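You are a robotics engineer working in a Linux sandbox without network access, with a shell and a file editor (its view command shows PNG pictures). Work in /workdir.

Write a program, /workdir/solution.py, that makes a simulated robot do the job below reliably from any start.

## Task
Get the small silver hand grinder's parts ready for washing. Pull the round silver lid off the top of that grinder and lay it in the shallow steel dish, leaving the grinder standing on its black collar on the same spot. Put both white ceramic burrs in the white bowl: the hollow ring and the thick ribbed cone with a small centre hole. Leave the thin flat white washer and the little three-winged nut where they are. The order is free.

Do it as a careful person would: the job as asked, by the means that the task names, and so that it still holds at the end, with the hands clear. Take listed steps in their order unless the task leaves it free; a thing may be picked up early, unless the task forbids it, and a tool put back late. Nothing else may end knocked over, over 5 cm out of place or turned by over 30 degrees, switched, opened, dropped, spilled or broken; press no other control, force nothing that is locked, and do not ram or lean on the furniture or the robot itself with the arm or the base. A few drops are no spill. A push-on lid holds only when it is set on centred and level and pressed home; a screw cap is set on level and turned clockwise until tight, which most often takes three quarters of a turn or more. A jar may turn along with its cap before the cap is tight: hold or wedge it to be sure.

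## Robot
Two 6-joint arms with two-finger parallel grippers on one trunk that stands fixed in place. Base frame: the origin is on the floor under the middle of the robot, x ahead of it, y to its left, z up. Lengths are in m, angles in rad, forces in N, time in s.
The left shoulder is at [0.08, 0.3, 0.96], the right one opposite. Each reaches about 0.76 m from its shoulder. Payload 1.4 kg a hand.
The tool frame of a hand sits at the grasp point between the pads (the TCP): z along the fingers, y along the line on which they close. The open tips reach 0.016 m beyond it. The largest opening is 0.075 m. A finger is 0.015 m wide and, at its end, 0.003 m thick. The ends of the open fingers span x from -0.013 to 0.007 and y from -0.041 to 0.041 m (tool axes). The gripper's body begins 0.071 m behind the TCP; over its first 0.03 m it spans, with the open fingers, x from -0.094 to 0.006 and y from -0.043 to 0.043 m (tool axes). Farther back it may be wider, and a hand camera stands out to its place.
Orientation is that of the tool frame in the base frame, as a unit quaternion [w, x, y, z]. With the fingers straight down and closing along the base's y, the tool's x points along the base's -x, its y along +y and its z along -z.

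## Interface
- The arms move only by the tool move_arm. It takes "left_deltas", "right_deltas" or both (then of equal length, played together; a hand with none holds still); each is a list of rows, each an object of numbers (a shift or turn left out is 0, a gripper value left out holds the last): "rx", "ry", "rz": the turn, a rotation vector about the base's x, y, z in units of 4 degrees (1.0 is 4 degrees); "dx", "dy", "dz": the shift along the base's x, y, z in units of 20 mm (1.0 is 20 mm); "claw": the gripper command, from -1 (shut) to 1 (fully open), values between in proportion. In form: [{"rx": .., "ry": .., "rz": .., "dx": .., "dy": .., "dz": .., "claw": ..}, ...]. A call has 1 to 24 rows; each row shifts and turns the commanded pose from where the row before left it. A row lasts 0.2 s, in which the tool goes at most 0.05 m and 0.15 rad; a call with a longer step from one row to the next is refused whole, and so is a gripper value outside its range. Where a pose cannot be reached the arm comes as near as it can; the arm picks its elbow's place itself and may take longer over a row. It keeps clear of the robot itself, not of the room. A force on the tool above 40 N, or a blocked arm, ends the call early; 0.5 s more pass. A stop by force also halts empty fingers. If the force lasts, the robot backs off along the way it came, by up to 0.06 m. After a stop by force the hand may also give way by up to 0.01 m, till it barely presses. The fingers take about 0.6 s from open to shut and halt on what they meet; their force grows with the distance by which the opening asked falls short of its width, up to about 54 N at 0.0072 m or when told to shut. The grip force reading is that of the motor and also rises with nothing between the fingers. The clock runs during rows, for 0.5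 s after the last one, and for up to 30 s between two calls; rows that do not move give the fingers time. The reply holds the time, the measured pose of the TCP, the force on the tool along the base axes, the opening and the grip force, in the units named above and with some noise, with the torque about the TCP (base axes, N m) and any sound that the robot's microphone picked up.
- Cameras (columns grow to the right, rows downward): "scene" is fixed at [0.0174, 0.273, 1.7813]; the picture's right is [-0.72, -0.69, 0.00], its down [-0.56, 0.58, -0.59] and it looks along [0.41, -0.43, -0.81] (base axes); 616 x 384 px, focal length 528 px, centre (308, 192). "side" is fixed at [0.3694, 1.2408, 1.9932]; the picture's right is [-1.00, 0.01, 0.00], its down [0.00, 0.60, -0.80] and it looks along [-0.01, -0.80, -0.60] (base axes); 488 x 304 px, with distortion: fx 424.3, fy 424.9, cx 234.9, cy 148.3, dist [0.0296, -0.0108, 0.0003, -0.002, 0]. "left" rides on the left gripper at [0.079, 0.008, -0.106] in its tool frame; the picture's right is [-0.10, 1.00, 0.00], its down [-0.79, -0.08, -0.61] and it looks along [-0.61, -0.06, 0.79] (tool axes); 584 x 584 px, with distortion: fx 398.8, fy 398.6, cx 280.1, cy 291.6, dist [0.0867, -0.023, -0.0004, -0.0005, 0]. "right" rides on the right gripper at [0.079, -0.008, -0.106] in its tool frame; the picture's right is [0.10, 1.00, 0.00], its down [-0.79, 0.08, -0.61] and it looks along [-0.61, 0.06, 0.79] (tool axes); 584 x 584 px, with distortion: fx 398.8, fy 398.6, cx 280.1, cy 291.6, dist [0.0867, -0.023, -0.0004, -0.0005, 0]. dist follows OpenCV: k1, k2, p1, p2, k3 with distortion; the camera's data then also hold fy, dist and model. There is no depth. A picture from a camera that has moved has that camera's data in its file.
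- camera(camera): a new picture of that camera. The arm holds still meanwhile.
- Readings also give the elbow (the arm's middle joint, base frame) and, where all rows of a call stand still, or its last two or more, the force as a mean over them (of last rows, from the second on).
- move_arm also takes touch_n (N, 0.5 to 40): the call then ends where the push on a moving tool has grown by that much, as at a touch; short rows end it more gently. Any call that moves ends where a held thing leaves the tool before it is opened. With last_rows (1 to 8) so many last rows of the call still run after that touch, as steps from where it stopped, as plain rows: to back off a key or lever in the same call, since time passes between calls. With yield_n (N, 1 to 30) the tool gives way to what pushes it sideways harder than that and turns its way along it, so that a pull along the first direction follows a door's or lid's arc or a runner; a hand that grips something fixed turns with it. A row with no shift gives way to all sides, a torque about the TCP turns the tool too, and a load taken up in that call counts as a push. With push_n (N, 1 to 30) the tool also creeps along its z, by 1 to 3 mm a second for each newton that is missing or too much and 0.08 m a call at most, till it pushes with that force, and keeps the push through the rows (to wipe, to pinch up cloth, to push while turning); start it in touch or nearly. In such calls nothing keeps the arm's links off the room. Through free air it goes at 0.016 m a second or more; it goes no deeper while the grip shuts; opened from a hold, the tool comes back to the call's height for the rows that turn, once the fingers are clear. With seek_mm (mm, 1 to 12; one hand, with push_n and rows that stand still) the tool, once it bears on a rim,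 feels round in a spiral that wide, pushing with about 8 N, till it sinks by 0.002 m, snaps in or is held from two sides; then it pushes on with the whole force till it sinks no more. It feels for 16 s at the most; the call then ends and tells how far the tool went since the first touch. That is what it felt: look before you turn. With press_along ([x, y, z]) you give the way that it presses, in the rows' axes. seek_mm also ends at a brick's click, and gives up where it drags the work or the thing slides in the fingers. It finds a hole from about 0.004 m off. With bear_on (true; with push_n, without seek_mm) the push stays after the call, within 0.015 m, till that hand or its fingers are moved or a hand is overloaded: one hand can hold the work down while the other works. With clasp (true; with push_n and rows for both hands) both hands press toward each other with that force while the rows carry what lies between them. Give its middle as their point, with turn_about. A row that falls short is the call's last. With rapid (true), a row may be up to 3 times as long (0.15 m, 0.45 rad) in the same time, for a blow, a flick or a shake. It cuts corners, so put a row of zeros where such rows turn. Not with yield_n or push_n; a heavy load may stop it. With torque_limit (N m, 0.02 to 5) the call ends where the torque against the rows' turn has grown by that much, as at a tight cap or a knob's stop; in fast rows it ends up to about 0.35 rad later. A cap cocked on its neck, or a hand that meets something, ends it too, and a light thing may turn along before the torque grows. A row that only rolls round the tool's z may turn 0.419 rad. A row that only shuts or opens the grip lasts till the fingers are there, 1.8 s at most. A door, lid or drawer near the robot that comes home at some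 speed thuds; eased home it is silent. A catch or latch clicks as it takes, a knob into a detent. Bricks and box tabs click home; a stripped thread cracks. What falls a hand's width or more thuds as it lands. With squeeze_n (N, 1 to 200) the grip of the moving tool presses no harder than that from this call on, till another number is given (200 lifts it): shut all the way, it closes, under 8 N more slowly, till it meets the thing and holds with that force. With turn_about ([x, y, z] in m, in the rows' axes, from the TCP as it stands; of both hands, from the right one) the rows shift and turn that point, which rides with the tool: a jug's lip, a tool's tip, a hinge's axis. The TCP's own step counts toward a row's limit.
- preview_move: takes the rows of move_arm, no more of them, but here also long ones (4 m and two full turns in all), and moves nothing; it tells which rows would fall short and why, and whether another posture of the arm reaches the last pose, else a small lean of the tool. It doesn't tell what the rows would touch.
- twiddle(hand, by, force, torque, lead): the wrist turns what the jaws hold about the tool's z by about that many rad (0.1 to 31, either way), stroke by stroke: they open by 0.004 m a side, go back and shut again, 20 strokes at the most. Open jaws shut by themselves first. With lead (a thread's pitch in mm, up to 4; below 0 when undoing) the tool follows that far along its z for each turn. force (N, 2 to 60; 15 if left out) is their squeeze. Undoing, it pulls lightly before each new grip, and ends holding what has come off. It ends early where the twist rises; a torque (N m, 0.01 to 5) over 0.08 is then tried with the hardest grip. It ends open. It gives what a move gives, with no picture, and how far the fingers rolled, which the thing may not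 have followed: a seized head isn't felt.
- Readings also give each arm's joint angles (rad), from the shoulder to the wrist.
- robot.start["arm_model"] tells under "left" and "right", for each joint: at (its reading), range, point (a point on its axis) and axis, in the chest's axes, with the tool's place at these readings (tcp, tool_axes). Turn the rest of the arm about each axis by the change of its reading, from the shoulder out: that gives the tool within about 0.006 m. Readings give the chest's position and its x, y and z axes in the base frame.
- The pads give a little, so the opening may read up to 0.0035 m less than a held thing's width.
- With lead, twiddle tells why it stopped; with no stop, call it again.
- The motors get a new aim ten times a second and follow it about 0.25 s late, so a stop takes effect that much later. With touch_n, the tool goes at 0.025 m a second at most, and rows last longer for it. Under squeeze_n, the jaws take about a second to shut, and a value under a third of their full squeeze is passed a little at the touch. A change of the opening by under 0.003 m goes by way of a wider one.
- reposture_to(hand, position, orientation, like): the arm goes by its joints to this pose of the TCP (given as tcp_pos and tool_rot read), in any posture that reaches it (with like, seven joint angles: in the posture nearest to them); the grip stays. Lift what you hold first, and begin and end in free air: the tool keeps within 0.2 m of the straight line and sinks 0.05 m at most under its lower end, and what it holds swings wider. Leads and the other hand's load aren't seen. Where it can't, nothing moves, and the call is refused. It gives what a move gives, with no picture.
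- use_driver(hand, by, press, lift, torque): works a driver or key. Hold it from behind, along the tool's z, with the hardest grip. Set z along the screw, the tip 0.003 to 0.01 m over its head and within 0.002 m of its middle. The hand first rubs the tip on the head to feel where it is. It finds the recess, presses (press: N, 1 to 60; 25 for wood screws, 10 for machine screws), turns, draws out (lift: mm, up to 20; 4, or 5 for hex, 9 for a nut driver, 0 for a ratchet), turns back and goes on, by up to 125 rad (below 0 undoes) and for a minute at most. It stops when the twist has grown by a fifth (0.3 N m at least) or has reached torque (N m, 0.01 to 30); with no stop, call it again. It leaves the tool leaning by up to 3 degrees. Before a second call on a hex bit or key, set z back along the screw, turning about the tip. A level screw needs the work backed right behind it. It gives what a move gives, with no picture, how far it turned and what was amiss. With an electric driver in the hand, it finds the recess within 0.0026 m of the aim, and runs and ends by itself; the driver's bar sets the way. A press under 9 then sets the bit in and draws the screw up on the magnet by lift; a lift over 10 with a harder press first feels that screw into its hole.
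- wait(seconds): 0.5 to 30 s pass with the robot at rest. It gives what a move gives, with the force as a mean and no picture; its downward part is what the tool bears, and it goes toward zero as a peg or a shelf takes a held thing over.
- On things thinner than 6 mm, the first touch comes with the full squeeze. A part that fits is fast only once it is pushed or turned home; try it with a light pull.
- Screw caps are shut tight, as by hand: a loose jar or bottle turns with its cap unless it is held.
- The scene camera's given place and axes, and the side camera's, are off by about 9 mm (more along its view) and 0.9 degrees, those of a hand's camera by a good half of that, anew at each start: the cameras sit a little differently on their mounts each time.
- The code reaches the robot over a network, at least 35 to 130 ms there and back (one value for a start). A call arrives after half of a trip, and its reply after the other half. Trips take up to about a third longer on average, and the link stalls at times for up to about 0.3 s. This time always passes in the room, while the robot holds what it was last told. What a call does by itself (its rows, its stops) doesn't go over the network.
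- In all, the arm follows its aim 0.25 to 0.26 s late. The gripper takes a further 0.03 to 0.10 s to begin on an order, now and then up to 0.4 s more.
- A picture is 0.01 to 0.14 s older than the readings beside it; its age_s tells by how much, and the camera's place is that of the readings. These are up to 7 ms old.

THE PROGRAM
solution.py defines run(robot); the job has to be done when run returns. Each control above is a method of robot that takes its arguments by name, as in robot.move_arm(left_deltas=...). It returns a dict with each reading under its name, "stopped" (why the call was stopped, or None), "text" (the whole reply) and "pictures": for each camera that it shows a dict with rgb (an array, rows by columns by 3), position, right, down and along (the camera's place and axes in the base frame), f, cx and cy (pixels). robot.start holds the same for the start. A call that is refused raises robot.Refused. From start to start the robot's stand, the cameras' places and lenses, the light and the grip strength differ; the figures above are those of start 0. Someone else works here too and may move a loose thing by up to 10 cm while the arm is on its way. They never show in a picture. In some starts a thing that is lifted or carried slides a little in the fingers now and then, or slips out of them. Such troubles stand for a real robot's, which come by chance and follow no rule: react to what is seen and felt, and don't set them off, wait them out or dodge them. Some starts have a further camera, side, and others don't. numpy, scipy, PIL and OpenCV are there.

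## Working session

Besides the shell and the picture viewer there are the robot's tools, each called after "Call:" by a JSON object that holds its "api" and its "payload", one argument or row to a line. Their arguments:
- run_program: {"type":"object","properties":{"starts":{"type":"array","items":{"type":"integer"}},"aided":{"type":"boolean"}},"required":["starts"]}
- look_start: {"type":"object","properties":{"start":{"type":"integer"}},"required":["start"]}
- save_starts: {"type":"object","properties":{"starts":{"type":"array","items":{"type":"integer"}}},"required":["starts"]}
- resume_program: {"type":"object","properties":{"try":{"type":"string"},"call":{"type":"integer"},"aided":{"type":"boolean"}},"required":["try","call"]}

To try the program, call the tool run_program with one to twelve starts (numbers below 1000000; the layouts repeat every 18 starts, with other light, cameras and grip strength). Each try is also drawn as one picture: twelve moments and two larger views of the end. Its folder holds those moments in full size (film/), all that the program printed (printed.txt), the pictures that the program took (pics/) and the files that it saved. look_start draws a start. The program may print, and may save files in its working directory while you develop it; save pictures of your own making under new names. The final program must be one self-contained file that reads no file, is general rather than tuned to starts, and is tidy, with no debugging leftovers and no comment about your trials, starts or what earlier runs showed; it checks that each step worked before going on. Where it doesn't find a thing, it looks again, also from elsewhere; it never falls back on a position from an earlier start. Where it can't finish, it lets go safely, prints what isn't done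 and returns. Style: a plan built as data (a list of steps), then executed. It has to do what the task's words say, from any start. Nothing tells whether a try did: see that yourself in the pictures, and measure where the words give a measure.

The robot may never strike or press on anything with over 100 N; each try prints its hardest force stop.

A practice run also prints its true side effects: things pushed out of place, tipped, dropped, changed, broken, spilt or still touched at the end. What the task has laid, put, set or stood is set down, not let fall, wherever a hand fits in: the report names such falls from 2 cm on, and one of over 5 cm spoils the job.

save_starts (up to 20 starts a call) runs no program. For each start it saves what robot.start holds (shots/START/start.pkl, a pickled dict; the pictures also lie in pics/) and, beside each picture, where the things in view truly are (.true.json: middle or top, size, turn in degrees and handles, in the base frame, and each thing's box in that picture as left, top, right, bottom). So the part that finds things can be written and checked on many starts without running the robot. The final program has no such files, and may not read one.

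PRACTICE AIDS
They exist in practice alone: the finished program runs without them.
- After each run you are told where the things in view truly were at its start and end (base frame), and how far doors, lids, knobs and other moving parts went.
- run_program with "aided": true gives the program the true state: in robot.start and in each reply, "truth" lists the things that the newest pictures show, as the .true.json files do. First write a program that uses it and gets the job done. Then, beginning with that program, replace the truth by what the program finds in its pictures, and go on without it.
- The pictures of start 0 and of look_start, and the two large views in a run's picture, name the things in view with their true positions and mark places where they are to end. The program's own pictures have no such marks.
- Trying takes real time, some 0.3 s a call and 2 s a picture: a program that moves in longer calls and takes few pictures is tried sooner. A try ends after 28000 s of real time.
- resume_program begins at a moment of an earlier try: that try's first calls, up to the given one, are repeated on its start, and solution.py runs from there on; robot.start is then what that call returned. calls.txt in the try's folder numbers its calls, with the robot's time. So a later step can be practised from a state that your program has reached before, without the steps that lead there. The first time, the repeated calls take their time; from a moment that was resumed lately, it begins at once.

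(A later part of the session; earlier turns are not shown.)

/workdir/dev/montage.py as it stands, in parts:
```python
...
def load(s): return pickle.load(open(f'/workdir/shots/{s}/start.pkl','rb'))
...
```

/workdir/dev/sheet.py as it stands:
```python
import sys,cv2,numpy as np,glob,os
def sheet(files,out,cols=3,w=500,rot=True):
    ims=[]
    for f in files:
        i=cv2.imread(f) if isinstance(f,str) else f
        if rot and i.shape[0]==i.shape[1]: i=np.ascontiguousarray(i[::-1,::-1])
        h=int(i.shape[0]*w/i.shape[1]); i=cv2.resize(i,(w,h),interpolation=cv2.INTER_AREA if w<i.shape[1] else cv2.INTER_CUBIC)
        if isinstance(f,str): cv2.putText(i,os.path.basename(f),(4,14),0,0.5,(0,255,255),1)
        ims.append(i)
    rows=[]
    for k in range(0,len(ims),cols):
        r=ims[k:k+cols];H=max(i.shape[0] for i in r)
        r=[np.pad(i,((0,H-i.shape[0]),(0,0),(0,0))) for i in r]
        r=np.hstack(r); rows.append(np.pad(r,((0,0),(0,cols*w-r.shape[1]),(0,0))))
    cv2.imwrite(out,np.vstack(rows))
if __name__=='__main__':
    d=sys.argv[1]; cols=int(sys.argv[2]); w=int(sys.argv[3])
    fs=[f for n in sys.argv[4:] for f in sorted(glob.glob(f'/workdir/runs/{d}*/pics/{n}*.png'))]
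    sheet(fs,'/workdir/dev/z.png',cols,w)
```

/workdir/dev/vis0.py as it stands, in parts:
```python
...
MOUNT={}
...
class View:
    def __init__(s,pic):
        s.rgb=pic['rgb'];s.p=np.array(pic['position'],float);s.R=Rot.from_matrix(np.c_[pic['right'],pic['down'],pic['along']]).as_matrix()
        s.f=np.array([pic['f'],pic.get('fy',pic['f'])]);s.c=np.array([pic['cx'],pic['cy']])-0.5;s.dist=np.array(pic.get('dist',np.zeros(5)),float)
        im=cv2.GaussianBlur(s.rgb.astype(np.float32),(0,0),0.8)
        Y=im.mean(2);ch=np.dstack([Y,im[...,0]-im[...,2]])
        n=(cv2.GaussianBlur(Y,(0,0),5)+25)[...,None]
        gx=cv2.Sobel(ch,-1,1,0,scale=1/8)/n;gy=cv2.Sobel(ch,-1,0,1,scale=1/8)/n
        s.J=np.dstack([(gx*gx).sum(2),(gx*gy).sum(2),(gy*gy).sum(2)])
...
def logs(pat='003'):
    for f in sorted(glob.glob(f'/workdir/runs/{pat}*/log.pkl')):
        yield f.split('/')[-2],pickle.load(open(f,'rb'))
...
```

View /workdir/dev/z.png

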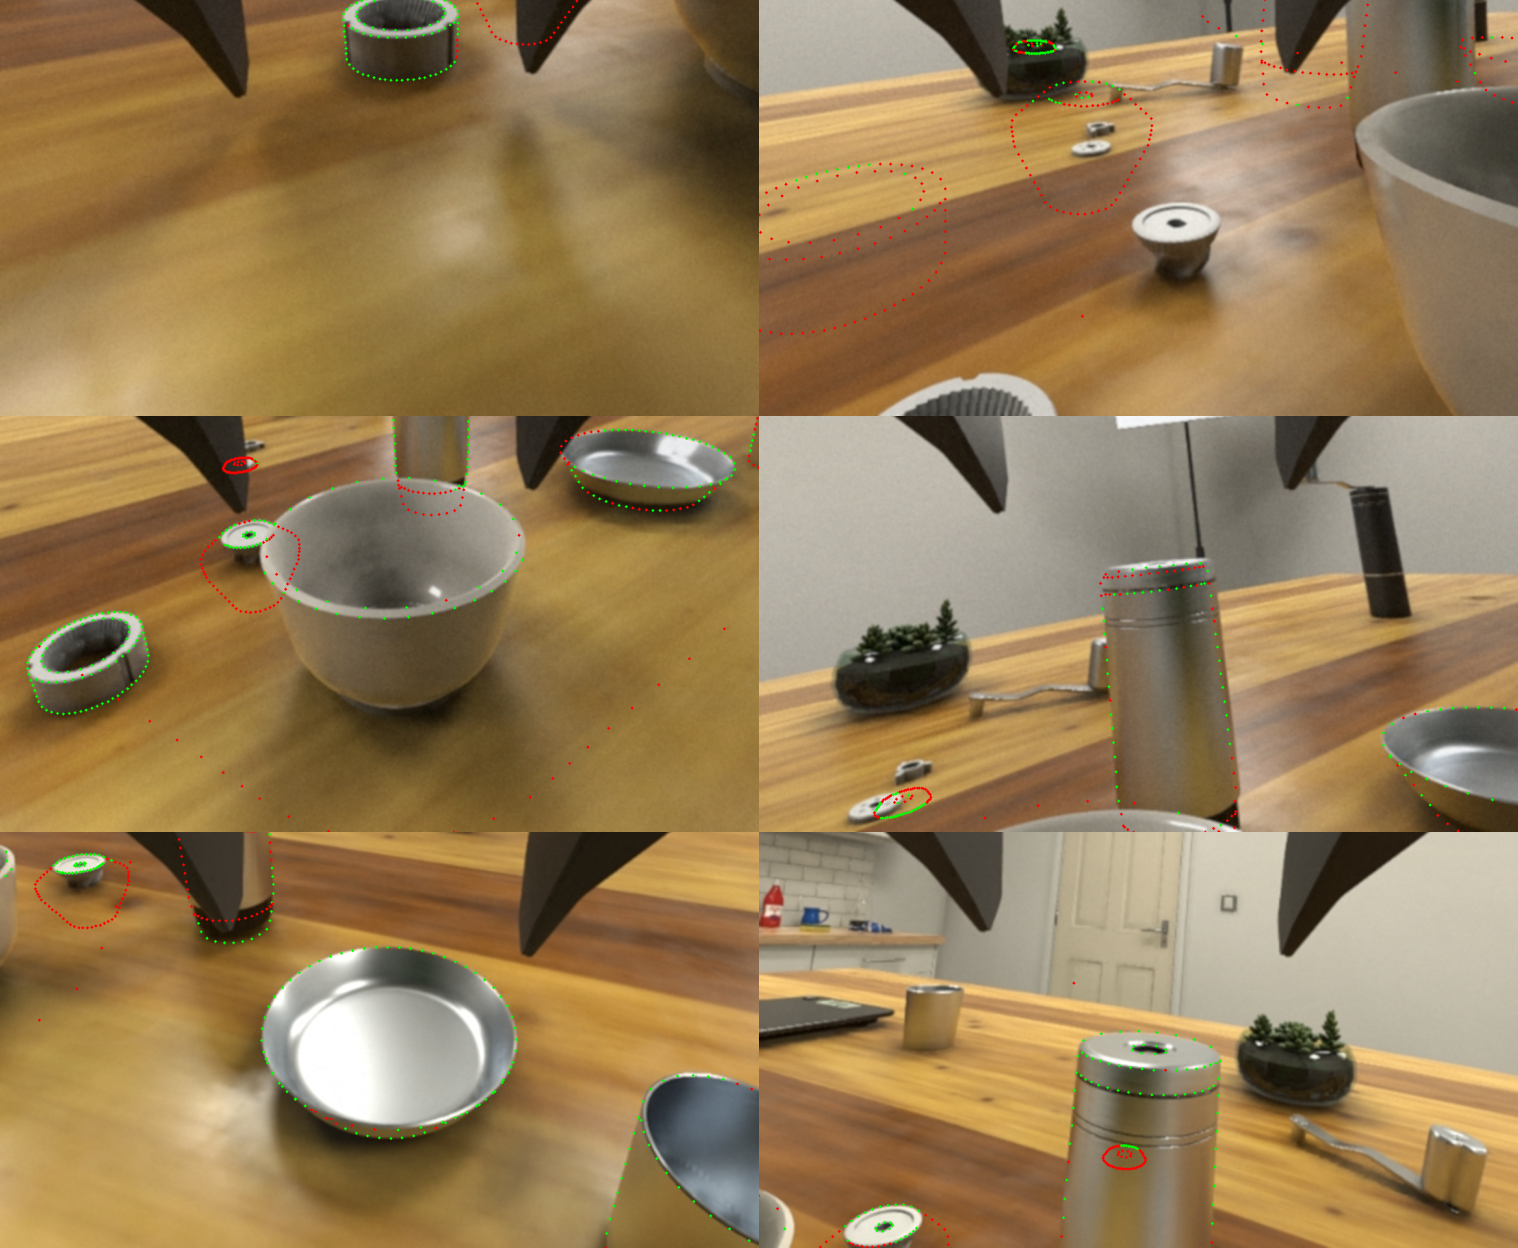

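```bash
cd /workdir/dev; cat > p1_vision.py <<'E'
import cv2
import numpy as np
from scipy.ndimage import map_coordinates
from scipy.spatial.transform import Rotation

MM = 1e-3
DEG = np.pi / 180
UP = np.array([0.0, 0.0, 1.0])
TABLE = 0.90            # nominal height; every picture measures the hand's own height above it


def turn(vector):
    return cv2.Rodrigues(np.asarray(vector, float))[0]


def angle(matrix):
    return Rotation.from_matrix(matrix).as_rotvec()


def unit(vectors):
    return vectors / (np.linalg.norm(vectors, axis=-1, keepdims=True) + 1e-12)


def cross(a, b):
    return np.stack([a[..., i] * b[..., j] - a[..., j] * b[..., i] for i, j in ((1, 2), (2, 0), (0, 1))], -1)


def robust_fit(residuals, x, mean, sigma, rounds=3):
    """Gauss-Newton with Cauchy weights and a Gaussian prior; gives the fit and the data's information."""
    for _ in range(rounds):
        r = residuals(x)
        jac = np.stack([(residuals(x + 1e-5 * e) - r) / 1e-5 for e in np.eye(len(x))], 1)
        weighted = jac.T / (1 + r * r)
        info = weighted @ jac
        x = x - np.linalg.solve(info + np.diag(sigma ** -2.0), weighted @ r + (x - mean) / sigma ** 2)
    return x, info


class Shape:
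    """A round thing, in mm: its side profile (radius, height), the circles that show from above,
    the circles that show on its side, and a circle on which it looks pale."""

    def __init__(self, profile, tops, bands, pale):
        self.profile = np.array(profile) * MM
        self.radius, self.height = self.profile.max(0)
        self.pale = np.array(pale) * MM
        r, z = self.profile.T
        rows = []
        for on_top, circles in ((1, tops), (0, bands)):
            for radius, height in np.reshape(circles, (-1, 2)) * MM:
                count = (24 if radius > 0.008 else 6) if on_top else 9
                span = np.pi * (1 - 1 / count) if on_top else 1.15
                slope = (np.interp(height + MM, z, r) - np.interp(height - MM, z, r)) / (2 * MM)
                on_wall = radius > np.interp(height, z, r) - 1.5 * MM
                rows += [(radius, height, 0 if on_top else slope, a, 0, on_top, on_wall)
                         for a in np.linspace(-span, span, count)]
        for height in np.linspace(0.2, 0.85, int(np.clip(4 * self.height / self.radius, 3, 12))) * self.height:
            slope = (np.interp(height + MM, z, r) - np.interp(height - MM, z, r)) / (2 * MM)
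            rows += [(np.interp(height, z, r), height, slope, 0, side, 0, 1) for side in (-1, 1)]
        self.samples = np.array(rows, np.float32).T

    def outline(self, foot, axis):
        """Edge points, their tangents and whether they show, for things at foot (n x 3, camera axes)."""
        r, z, slope, azimuth, side, on_top, on_wall = self.samples
        rise = -(foot * axis).sum(-1, keepdims=True)
        level = -foot - rise * axis
        away = np.linalg.norm(level, axis=-1, keepdims=True) + 1e-6
        ahead = level / away
        ahead, across, axis = (v[..., None, :] for v in (ahead, cross(axis, ahead), axis))
        limit = (r + slope * (rise - z)) / away
        cos = np.where(side != 0, np.clip(limit, -1, 1), np.cos(azimuth))
        sin = np.where(side != 0, side * np.sqrt(1 - cos * cos), np.sin(azimuth))
        radial = cos[..., None] * ahead + sin[..., None] * across
        points = foot[..., None, :] + r[:, None] * radial + z[:, None] * axis
        tangents = np.where(side[:, None] != 0, axis + slope[:, None] * radial,
                            cos[..., None] * across - sin[..., None] * ahead)
        from_above = (on_top > 0) & (rise - z > np.where(on_wall > 0, 0, 0.2) * away)
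        shows = np.where(side != 0, np.abs(limit) < 0.97, from_above | ((on_wall > 0) & (cos > limit + 0.05)))
        return points, tangents, shows


SHAPES = {
    'bowl': Shape([(22, 0), (33, 11), (39, 21), (43.3, 34), (46, 47), (47.8, 58.5)], [(47.8, 58)], [], (20, 55)),
    'grinder': Shape([(20, 0), (23.4, 17), (23.4, 106.6)], [(23, 106.1), (5.8, 105.7)],
                     [(19.5, 0), (23.5, 16.9), (23.3, 99.1)], (14, 106.6)),
    'dish': Shape([(36, 0), (50, 22.5)], [(50, 22.4)], [(36, 0.3)], (20, 12)),
    'cup': Shape([(23.4, 0), (23.4, 52)], [(23.4, 52)], [(23.1, 0.9)], (10, 50)),
    'ring': Shape([(19, 0), (19, 14.5)], [(18.9, 14.3), (14.6, 14.6)], [(18.9, 0)], (16.8, 14.5)),
    'cone': Shape([(8, 0), (10.5, 7), (13.8, 14), (13.8, 16)], [(13.8, 15.3), (3.1, 14.7)], [], (7.5, 15)),
    'washer': Shape([(12.5, 0), (12.5, 3.4)], [(12, 3), (4, 3.1)], [(12.5, 0.4)], (8, 3.4)),
}


class View:
    """One picture: its lens, its edges and the part that the fingers hide."""

    def __init__(self, picture):
        self.rgb = picture['rgb']
        self.focal = np.array([picture['f'], picture.get('fy', picture['f'])], np.float32)
        self.centre = np.array([picture['cx'], picture['cy']], np.float32) - 0.5
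        self.dist = [float(k) for k in picture.get('dist', (0, 0, 0, 0, 0))]
        self.place = np.array(picture['position'], float)
        self.axes = Rotation.from_matrix(np.c_[picture['right'], picture['down'], picture['along']]).as_matrix()
        image = cv2.GaussianBlur(self.rgb.astype(np.float32), (0, 0), 0.8)
        self.light = image.mean(2)
        warmth = image[..., 0] - image[..., 2]
        self.tint = warmth / (2 * self.light + 20)
        level = (cv2.GaussianBlur(self.light, (0, 0), 5) + 25)[..., None]
        gx, gy = (cv2.Sobel(np.dstack([self.light, warmth]), -1, *d, scale=1 / 8) / level for d in ((1, 0), (0, 1)))
        self.tensor = np.stack([(gx * gx).sum(2), (gx * gy).sum(2), (gy * gy).sum(2)])
        self.free = np.pad(np.ones(np.subtract(self.light.shape, 6), np.uint8), 3)
        self.spreads = {}

    def pixels(self, points):
        k1, k2, p1, p2 = self.dist[:4]
        depth = np.maximum(points[..., 2], 0.005)
        x, y = points[..., 0] / depth, points[..., 1] / depth
        r2 = np.minimum(x * x + y * y, 2)
        gain = 1 + k1 * r2 + k2 * r2 * r2 + 2 * (p1 * y + p2 * x)
        return np.stack([x * gain + p2 * r2, y * gain + p1 * r2], -1) * self.focal + self.centre

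    def index(self, uv):
        rows, columns = self.free.shape
        return (np.clip(uv[..., 1] + 0.5, 0, rows - 1).astype(np.intp),
                np.clip(uv[..., 0] + 0.5, 0, columns - 1).astype(np.intp))

    def hide(self, points, margin=3):
        hull = cv2.convexHull(np.clip(self.pixels(points), -9999, 9999).astype(np.int32))
        cv2.fillConvexPoly(self.free, hull, 0)
        cv2.polylines(self.free, [hull], True, 0, 2 * margin)

    @staticmethod
    def contrast(tensor, nx, ny):
        """How much stronger the picture changes along a normal than across it."""
        along = tensor[0] * nx * nx + 2 * tensor[1] * nx * ny + tensor[2] * ny * ny
        return np.sqrt(np.maximum(along, 0)) - np.sqrt(np.maximum(tensor[0] + tensor[2] - along, 0))

    def rough_edges(self, points, tangents, slack):
        """Edge strength, 0 to 1, within slack pixels of each model edge, and whether that place is in sight."""
        if 0 not in self.spreads:
            self.spreads[0] = [(np.clip(self.contrast(self.tensor, float(np.cos(a)), float(np.sin(a))) / 0.05, 0, 1)
                                * 255).astype(np.uint8) for a in np.arange(8) * np.pi / 8]
        if -slack not in self.spreads:
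            disc = cv2.getStructuringElement(cv2.MORPH_ELLIPSE, (2 * slack + 1,) * 2)
            self.spreads[-slack] = np.stack([cv2.blur(cv2.dilate(m, disc), (slack | 1,) * 2) for m in self.spreads[0]])
        normals = cross(points, tangents)
        way = np.rint(np.arctan2(normals[..., 1], normals[..., 0]) * (8 / np.pi)).astype(np.intp) % 8
        at = self.index(self.pixels(points))
        return self.spreads[-slack][(way, *at)] / np.float32(255), self.free[at] > 0

    def snap(self, points, tangents, reach):
        """The nearest clear edge along each model edge's normal: its pixel, the normal, its clearness, its offset."""
        uv, normals = self.pixels(points), unit(cross(points, tangents)[:, :2])
        steps = np.arange(-reach, reach + 0.01, 0.5)
        line = uv[:, None] + steps[:, None] * normals[:, None]
        tensor = [map_coordinates(t, (line[..., 1], line[..., 0]), order=1) for t in self.tensor]
        edge = self.contrast(tensor, normals[:, :1], normals[:, 1:])
        peak = (edge[:, 1:-1] >= edge[:, :-2]) & (edge[:, 1:-1] > edge[:, 2:])
        merit = peak * np.minimum(edge[:, 1:-1], 0.12) * np.exp(-(steps[1:-1] / reach) ** 2)
        best, each = merit.argmax(1) + 1, np.arange(len(uv))
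        before, top, after = (edge[each, best + k] for k in (-1, 0, 1))
        found = merit.max(1) > 0.004
        offset = found * (steps[best] + 0.25 * (before - after) / np.minimum(before - 2 * top + after, -1e-9))
        return uv + offset[:, None] * normals, normals, found * np.clip(top / 0.04, 0, 1), offset


class Sighting:
    """A shape fitted to a view: where its foot is and how its axis points, in the camera's axes."""

    def __init__(self, view, shape, foot, up, lean):
        self.shape, self.up = shape, up
        self.tilts = np.linalg.svd(up[None])[2][1:]
        x = np.r_[foot + up * shape.height / 2, 0, 0]
        mean, sigma = x.copy(), np.array([0.03, 0.03, 0.03, lean, lean])
        size = view.focal[0] * shape.radius / np.linalg.norm(foot)
        for reach in (2 + 0.16 * size, 2 + 0.08 * size, 2 + 0.03 * size, 2):
            points, tangents, shows = shape.outline(*self.pose(x))
            in_sight = shows & (view.free[view.index(view.pixels(points))] > 0)
            uv, normals, clear, offset = view.snap(points, tangents, reach)
            weight = in_sight * clear / (0.3 * reach)
            x, self.info = robust_fit(lambda x: ((view.pixels(shape.outline(*self.pose(x))[0]) - uv) * normals).sum(1)
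                                      * weight, x, mean, sigma, 2)
        self.x, (self.foot, self.axis) = x, self.pose(x)
        self.share = in_sight.sum() / max(shows.sum(), 1)
        miss = ((view.pixels(shape.outline(self.foot, self.axis)[0]) - uv) * normals).sum(1)
        self.hits = clear * np.exp(-(miss / (0.9 + 0.012 * size)) ** 2)
        self.in_sight, self.size = in_sight, size
        self.score = self.hits[in_sight].sum() / (in_sight.sum() + 0.25 * (shows & ~in_sight).sum() + 1e-9)

    def pose(self, x):
        axis = unit(self.up + x[3:] @ self.tilts)
        return x[:3] - axis * self.shape.height / 2, axis


def search(view, shape, up, allowed, lean, count=5):
    """The best fits of a shape among the places (feet, camera axes) that allowed() accepts."""
    rows, columns = view.free.shape
    size = max(shape.radius, shape.height / 3.5)
    feet, scores = [], []
    for distance in np.geomspace(0.08, 1.6, 40):
        stride = max(view.focal[0] * size / distance / 5, 1.5)
        grid = np.stack(np.meshgrid(np.arange(-40, columns + 40, stride), np.arange(-40, rows + 40, stride)), -1)
        rays = unit(np.pad((grid.reshape(-1, 2) - view.centre) / view.focal, ((0, 0), (0, 1)), constant_values=1))
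        tried = rays * distance - up * shape.height / 2
        tried = tried[allowed(tried)].astype(np.float32)
        for part in np.array_split(tried, len(tried) // 2000 + 1) if len(tried) else ():
            points, tangents, shows = shape.outline(part, np.broadcast_to(up.astype(np.float32), part.shape))
            edge, free = view.rough_edges(points, tangents, int(2 ** np.clip(np.rint(np.log2(0.6 * stride)), 0, 4)))
            feet.append(part)
            scores.append((np.where(free, edge, 0.3) * shows).sum(1) / np.maximum(shows.sum(1), 1))
    if not feet:
        return []
    feet, scores = np.vstack(feet).astype(float), np.concatenate(scores)
    fits = []
    while len(fits) < count and scores.max() > 0.35:
        best = feet[scores.argmax()]
        fits.append(Sighting(view, shape, best, up, lean))
        distance = np.linalg.norm(feet, axis=1)
        scores[(np.linalg.norm(unit(feet) - unit(best), axis=1) * distance < 0.5 * size)
               & (np.abs(np.log(distance / np.linalg.norm(best))) < 0.12)] = 0
    return sorted(fits, key=lambda fit: -fit.score)
E
cat > data.py <<'E'
import sys; sys.path.insert(0,'/workdir/dev')
import pickle,glob,time
from p1_vision import *
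np.set_printoptions(precision=4,suppress=True,linewidth=200)
from vis0 import MOUNT,logs
NAMES={'ring burr':'ring','cone burr':'cone','cupping bowl':'bowl','parts dish':'dish','small coffee grinder':'grinder','catch cup':'cup','click washer':'washer'}
def truths(r): return {v:np.r_[t['centre'][:2],0.9] for t in r['truth'] for k,v in NAMES.items() if t['name'].endswith(k)}
FH=np.array([[7,0,16],[-6,0,13],[-45,0,-35],[-60,0,-64],[7,0,-64],[7,3,16],[7,8,-15],[7,22,-48],[7,26,-64]])*1e-3
def dataset():
    mounts=pickle.load(open('/workdir/dev/mounts.pkl','rb'))
    for name,l in logs():
        for i,r in enumerate(l):
            h=list(r['pictures'])[0]
            if h=='scene' or r['tag']=='other' or i in (1,2,4,5): continue
            v=View(r['pictures'][h]);p0,R0=MOUNT[h];Rt=v.axes@R0.T;pt=v.place-Rt@p0
            mp,mR=mounts[name,h];mp=mp+[-0.0012,0,0.0015]
            for s in(1,-1): v.hide((FH*[1,s,1]+[0,s*0.0375,0]-mp)@mR)
            v.free[440:]=0
            yield dict(name=name,tag=r['tag'],h=h,v=v,pt=pt,Rt=Rt,mp=mp,mR=mR,T=truths(r),p=pt+Rt@mp,R=Rt@mR)
def draw(v,fits,k=2):
    im=cv2.resize(v.rgb[...,::-1],None,fx=k,fy=k)
    for f in fits:
        P,T,sh=f.shape.outline(f.foot,f.axis)
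        for u,w,s in zip(v.pixels(P),f.hits,f.in_sight):
            if s: cv2.circle(im,tuple(np.round((u+.5)*k-.5).astype(int)),2,(0,255,0) if w>.5 else (0,0,255),-1)
    return im
E
cat > t1.py <<'E'
from data import *
out=[]
for d in dataset():
    v=d['v'];t0=time.time();line=[];d['fits']={}
    for k,sh in SHAPES.items():
        def allowed(f):
            w=d['p']+f@d['R'].T;rg=np.linalg.norm(w[:,:2]-d['pt'][:2],axis=1)
            return (np.abs(w[:,2]-TABLE)<0.015+0.11*rg)&(w[:,0]<0.85)&(w[:,0]>0.3)&(np.abs(w[:,1])<0.45)
        fits=search(v,sh,d['R'][2],allowed,4*DEG)
        good=[];bad=[]
        for f in fits:
            w=d['p']+d['R']@f.foot
            (good if k in d['T'] and np.linalg.norm(w-d['T'][k])<0.02+0.15*np.linalg.norm(w-d['pt']) else bad).append(f)
        if good: d['fits'][k]=good[0]
        line.append(f"{k} {good[0].score if good else 0:.2f}/{bad[0].score if bad else 0:.2f}")
    print(d['name'][9:],d['h'][0],d['tag'][:6].ljust(6),' '.join(line),round(time.time()-t0,1),flush=True)
    v.spreads={};out.append({k:x for k,x in d.items() if k!='v'})
pickle.dump(out,open('fits.pkl','wb'))
E
timeout 550 python3 t1.py > t1.txt; head -45 t1.txt
```

```text
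0 l survey bowl 0.79/0.65 grinder 0.51/0.30 dish 0.82/0.63 cup 0.00/0.53 ring 0.93/0.46 cone 0.87/0.57 washer 0.76/0.70 9.7
0 r survey bowl 0.00/0.69 grinder 0.59/0.35 dish 0.78/0.59 cup 0.00/0.44 ring 0.41/0.52 cone 0.89/0.66 washer 0.64/0.65 10.1
0 l ring_f bowl 0.00/0.59 grinder 0.00/0.31 dish 0.00/0.60 cup 0.00/0.46 ring 0.88/0.52 cone 0.88/0.67 washer 0.83/0.73 8.7
0 l ring   bowl 0.00/0.63 grinder 0.00/0.25 dish 0.00/0.58 cup 0.00/0.46 ring 0.88/0.52 cone 0.87/0.56 washer 0.86/0.72 10.1
0 l cone   bowl 0.00/0.47 grinder 0.00/0.29 dish 0.00/0.45 cup 0.00/0.47 ring 0.00/0.79 cone 0.88/0.60 washer 0.89/0.68 9.3
0 l bowl   bowl 0.82/0.48 grinder 0.68/0.32 dish 0.60/0.64 cup 0.00/0.61 ring 0.00/0.46 cone 0.81/0.64 washer 0.83/0.67 8.9
0 l lid    bowl 0.00/0.41 grinder 0.72/0.42 dish 0.00/0.79 cup 0.00/0.79 ring 0.00/0.52 cone 0.00/0.55 washer 0.50/0.59 7.2
0 r dish   bowl 0.00/0.85 grinder 0.00/0.18 dish 0.77/0.42 cup 0.69/0.41 ring 0.41/0.54 cone 0.91/0.51 washer 0.00/0.64 9.1
0 r lid    bowl 0.00/0.77 grinder 0.47/0.35 dish 0.00/0.55 cup 0.00/0.48 ring 0.00/0.58 cone 0.83/0.71 washer 0.62/0.70 5.2
10 l survey bowl 0.78/0.73 grinder 0.68/0.35 dish 0.00/0.65 cup 0.82/0.51 ring 0.91/0.44 cone 0.82/0.73 washer 0.00/0.70 6.4
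10 r survey bowl 0.80/0.68 grinder 0.67/0.39 dish 0.85/0.62 cup 0.66/0.47 ring 0.00/0.48 cone 0.00/0.65 washer 0.00/0.62 9.5
10 l ring_f bowl 0.00/0.68 grinder 0.00/0.48 dish 0.00/0.53 cup 0.00/0.46 ring 0.91/0.59 cone 0.85/0.78 washer 0.86/0.72 6.5
10 l ring   bowl 0.00/0.45 grinder 0.00/0.27 dish 0.00/0.47 cup 0.00/0.48 ring 0.87/0.62 cone 0.00/0.77 washer 0.82/0.70 7.9
10 l cone   bowl 0.00/0.80 grinder 0.00/0.46 dish 0.00/0.55 cup 0.00/0.68 ring 0.30/0.81 cone 0.84/0.76 washer 0.88/0.53 9.0
10 l bowl   bowl 0.67/0.71 grinder 0.68/0.42 dish 0.00/0.66 cup 0.00/0.52 ring 0.97/0.21 cone 0.82/0.68 washer 0.47/0.62 7.8
10 l lid    bowl 0.00/0.62 grinder 0.76/0.31 dish 0.00/0.65 cup 0.00/0.66 ring 0.00/0.71 cone 0.00/0.63 washer 0.34/0.54 6.6
10 r dish   bowl 0.00/0.54 grinder 0.00/0.33 dish 0.79/0.42 cup 0.82/0.45 ring 0.00/0.45 cone 0.80/0.61 washer 0.55/0.60 10.2
10 r lid    bowl 0.00/0.73 grinder 0.79/0.31 dish 0.00/0.81 cup 0.00/0.64 ring 0.00/0.49 cone 0.87/0.59 washer 0.00/0.57 7.4
11 l survey bowl 0.76/0.41 grinder 0.66/0.41 dish 0.00/0.51 cup 0.72/0.75 ring 0.85/0.52 cone 0.84/0.69 washer 0.00/0.65 10.1
11 r survey bowl 0.00/0.77 grinder 0.61/0.34 dish 0.83/0.47 cup 0.50/0.50 ring 0.49/0.45 cone 0.72/0.69 washer 0.00/0.59 9.5
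11 l ring_f bowl 0.00/0.56 grinder 0.00/0.53 dish 0.00/0.42 cup 0.00/0.40 ring 0.89/0.40 cone 0.75/0.76 washer 0.72/0.56 7.0
11 l ring   bowl 0.00/0.56 grinder 0.00/0.45 dish 0.00/0.49 cup 0.00/0.47 ring 0.90/0.38 cone 0.00/0.54 washer 0.74/0.44 6.1
11 l cone   bowl 0.00/0.71 grinder 0.29/0.38 dish 0.00/0.58 cup 0.00/0.63 ring 0.00/0.65 cone 0.84/0.72 washer 0.85/0.53 6.2
11 l bowl   bowl 0.77/0.64 grinder 0.63/0.44 dish 0.58/0.51 cup 0.00/0.66 ring 0.95/0.55 cone 0.54/0.64 washer 0.40/0.52 6.7
11 l lid    bowl 0.00/0.49 grinder 0.69/0.44 dish 0.00/0.41 cup 0.00/0.46 ring 0.00/0.54 cone 0.00/0.78 washer 0.85/0.56 6.7
11 r dish   bowl 0.00/0.45 grinder 0.00/0.38 dish 0.75/0.43 cup 0.00/0.43 ring 0.00/0.50 cone 0.87/0.52 washer 0.00/0.69 7.4
11 r lid    bowl 0.00/0.48 grinder 0.77/0.44 dish 0.00/0.79 cup 0.00/0.67 ring 0.00/0.61 cone 0.86/0.54 washer 0.00/0.65 6.1
13 l survey bowl 0.75/0.37 grinder 0.52/0.35 dish 0.00/0.41 cup 0.00/0.55 ring 0.81/0.50 cone 0.86/0.69 washer 0.00/0.66 8.1
13 r survey bowl 0.80/0.79 grinder 0.56/0.27 dish 0.85/0.61 cup 0.59/0.42 ring 0.00/0.49 cone 0.77/0.62 washer 0.00/0.54 7.3
13 l ring_f bowl 0.00/0.39 grinder 0.00/0.52 dish 0.00/0.43 cup 0.00/0.64 ring 0.87/0.57 cone 0.79/0.78 washer 0.86/0.44 6.2
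13 l ring   bowl 0.00/0.48 grinder 0.00/0.39 dish 0.00/0.56 cup 0.00/0.55 ring 0.85/0.60 cone 0.00/0.70 washer 0.79/0.57 6.7
13 l cone   bowl 0.00/0.78 grinder 0.00/0.47 dish 0.00/0.52 cup 0.00/0.59 ring 0.43/0.57 cone 0.72/0.53 washer 0.87/0.57 5.9
13 l bowl   bowl 0.59/0.58 grinder 0.54/0.34 dish 0.45/0.67 cup 0.00/0.63 ring 0.94/0.57 cone 0.80/0.64 washer 0.38/0.46 7.2
13 l lid    bowl 0.00/0.58 grinder 0.70/0.38 dish 0.00/0.34 cup 0.00/0.47 ring 0.00/0.55 cone 0.00/0.66 washer 0.00/0.46 5.2
13 r dish   bowl 0.00/0.52 grinder 0.00/0.35 dish 0.72/0.50 cup 0.00/0.43 ring 0.00/0.53 cone 0.89/0.54 washer 0.00/0.64 6.9
13 r lid    bowl 0.00/0.70 grinder 0.76/0.41 dish 0.00/0.79 cup 0.00/0.66 ring 0.00/0.76 cone 0.83/0.53 washer 0.00/0.60 5.7
2 l survey bowl 0.77/0.49 grinder 0.72/0.34 dish 0.60/0.67 cup 0.79/0.67 ring 0.93/0.57 cone 0.89/0.79 washer 0.00/0.73 9.5
2 r survey bowl 0.00/0.80 grinder 0.65/0.28 dish 0.83/0.57 cup 0.66/0.44 ring 0.00/0.40 cone 0.00/0.60 washer 0.00/0.64 9.8
2 l ring_f bowl 0.00/0.58 grinder 0.00/0.47 dish 0.00/0.49 cup 0.00/0.50 ring 0.90/0.61 cone 0.89/0.80 washer 0.88/0.71 7.6
2 l ring   bowl 0.00/0.45 grinder 0.00/0.26 dish 0.00/0.46 cup 0.00/0.48 ring 0.91/0.46 cone 0.87/0.66 washer 0.80/0.71 7.7
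2 l cone   bowl 0.00/0.48 grinder 0.00/0.31 dish 0.00/0.57 cup 0.00/0.40 ring 0.00/0.82 cone 0.85/0.76 washer 0.87/0.53 6.7
2 l bowl   bowl 0.78/0.73 grinder 0.73/0.36 dish 0.44/0.63 cup 0.56/0.70 ring 0.94/0.44 cone 0.86/0.70 washer 0.00/0.72 7.9
2 l lid    bowl 0.00/0.72 grinder 0.76/0.38 dish 0.00/0.65 cup 0.00/0.43 ring 0.00/0.52 cone 0.00/0.55 washer 0.00/0.63 6.5
2 r dish   bowl 0.00/0.54 grinder 0.00/0.24 dish 0.76/0.42 cup 0.88/0.55 ring 0.00/0.44 cone 0.00/0.56 washer 0.52/0.57 8.4
2 r lid    bowl 0.00/0.64 grinder 0.77/0.30 dish 0.00/0.53 cup 0.00/0.59 ring 0.00/0.79 cone 0.84/0.57 washer 0.00/0.65 8.1
```

```bash
cd /workdir/dev; cat > t2.py <<'E'
from data import *
crops=[]
for n,d in enumerate(dataset()):
    if n not in (1,10,13,14,17,19,21): continue
    v=d['v']
    for k in ('bowl','dish','ring','cone'):
        sh=SHAPES[k]
        def allowed(f):
            w=d['p']+f@d['R'].T;rg=np.linalg.norm(w[:,:2]-d['pt'][:2],axis=1)
            return (np.abs(w[:,2]-TABLE)<0.015+0.11*rg)&(w[:,0]<0.85)&(w[:,0]>0.3)&(np.abs(w[:,1])<0.45)
        for f in search(v,sh,d['R'][2],allowed,4*DEG)[:2]:
            if f.score<0.6: continue
            w=d['p']+d['R']@f.foot;c=v.pixels(f.foot+f.axis*sh.height/2);r=max(f.size*1.6,16);K=95/r
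            im=cv2.warpAffine(v.rgb[...,::-1],np.array([[-K,0,95+K*c[0]],[0,-K,95+K*c[1]]],float),(190,190),flags=cv2.INTER_CUBIC)
            for u,h,s in zip(v.pixels(sh.outline(f.foot,f.axis)[0]),f.hits,f.in_sight):
                if s: cv2.circle(im,tuple(np.round(95-K*(u-c)).astype(int)),1,(0,255,0) if h>.5 else (0,0,255),-1)
            cv2.putText(im,f"{k} {f.score:.2f} {np.linalg.norm(w-d['T'].get(k,9))*100:.0f}cm",(2,12),0,.45,(255,255,0));crops.append(im)
from sheet import sheet
sheet(crops,'z.png',8,190,False)
E
python3 t2.py
```

```text
(no output)
```

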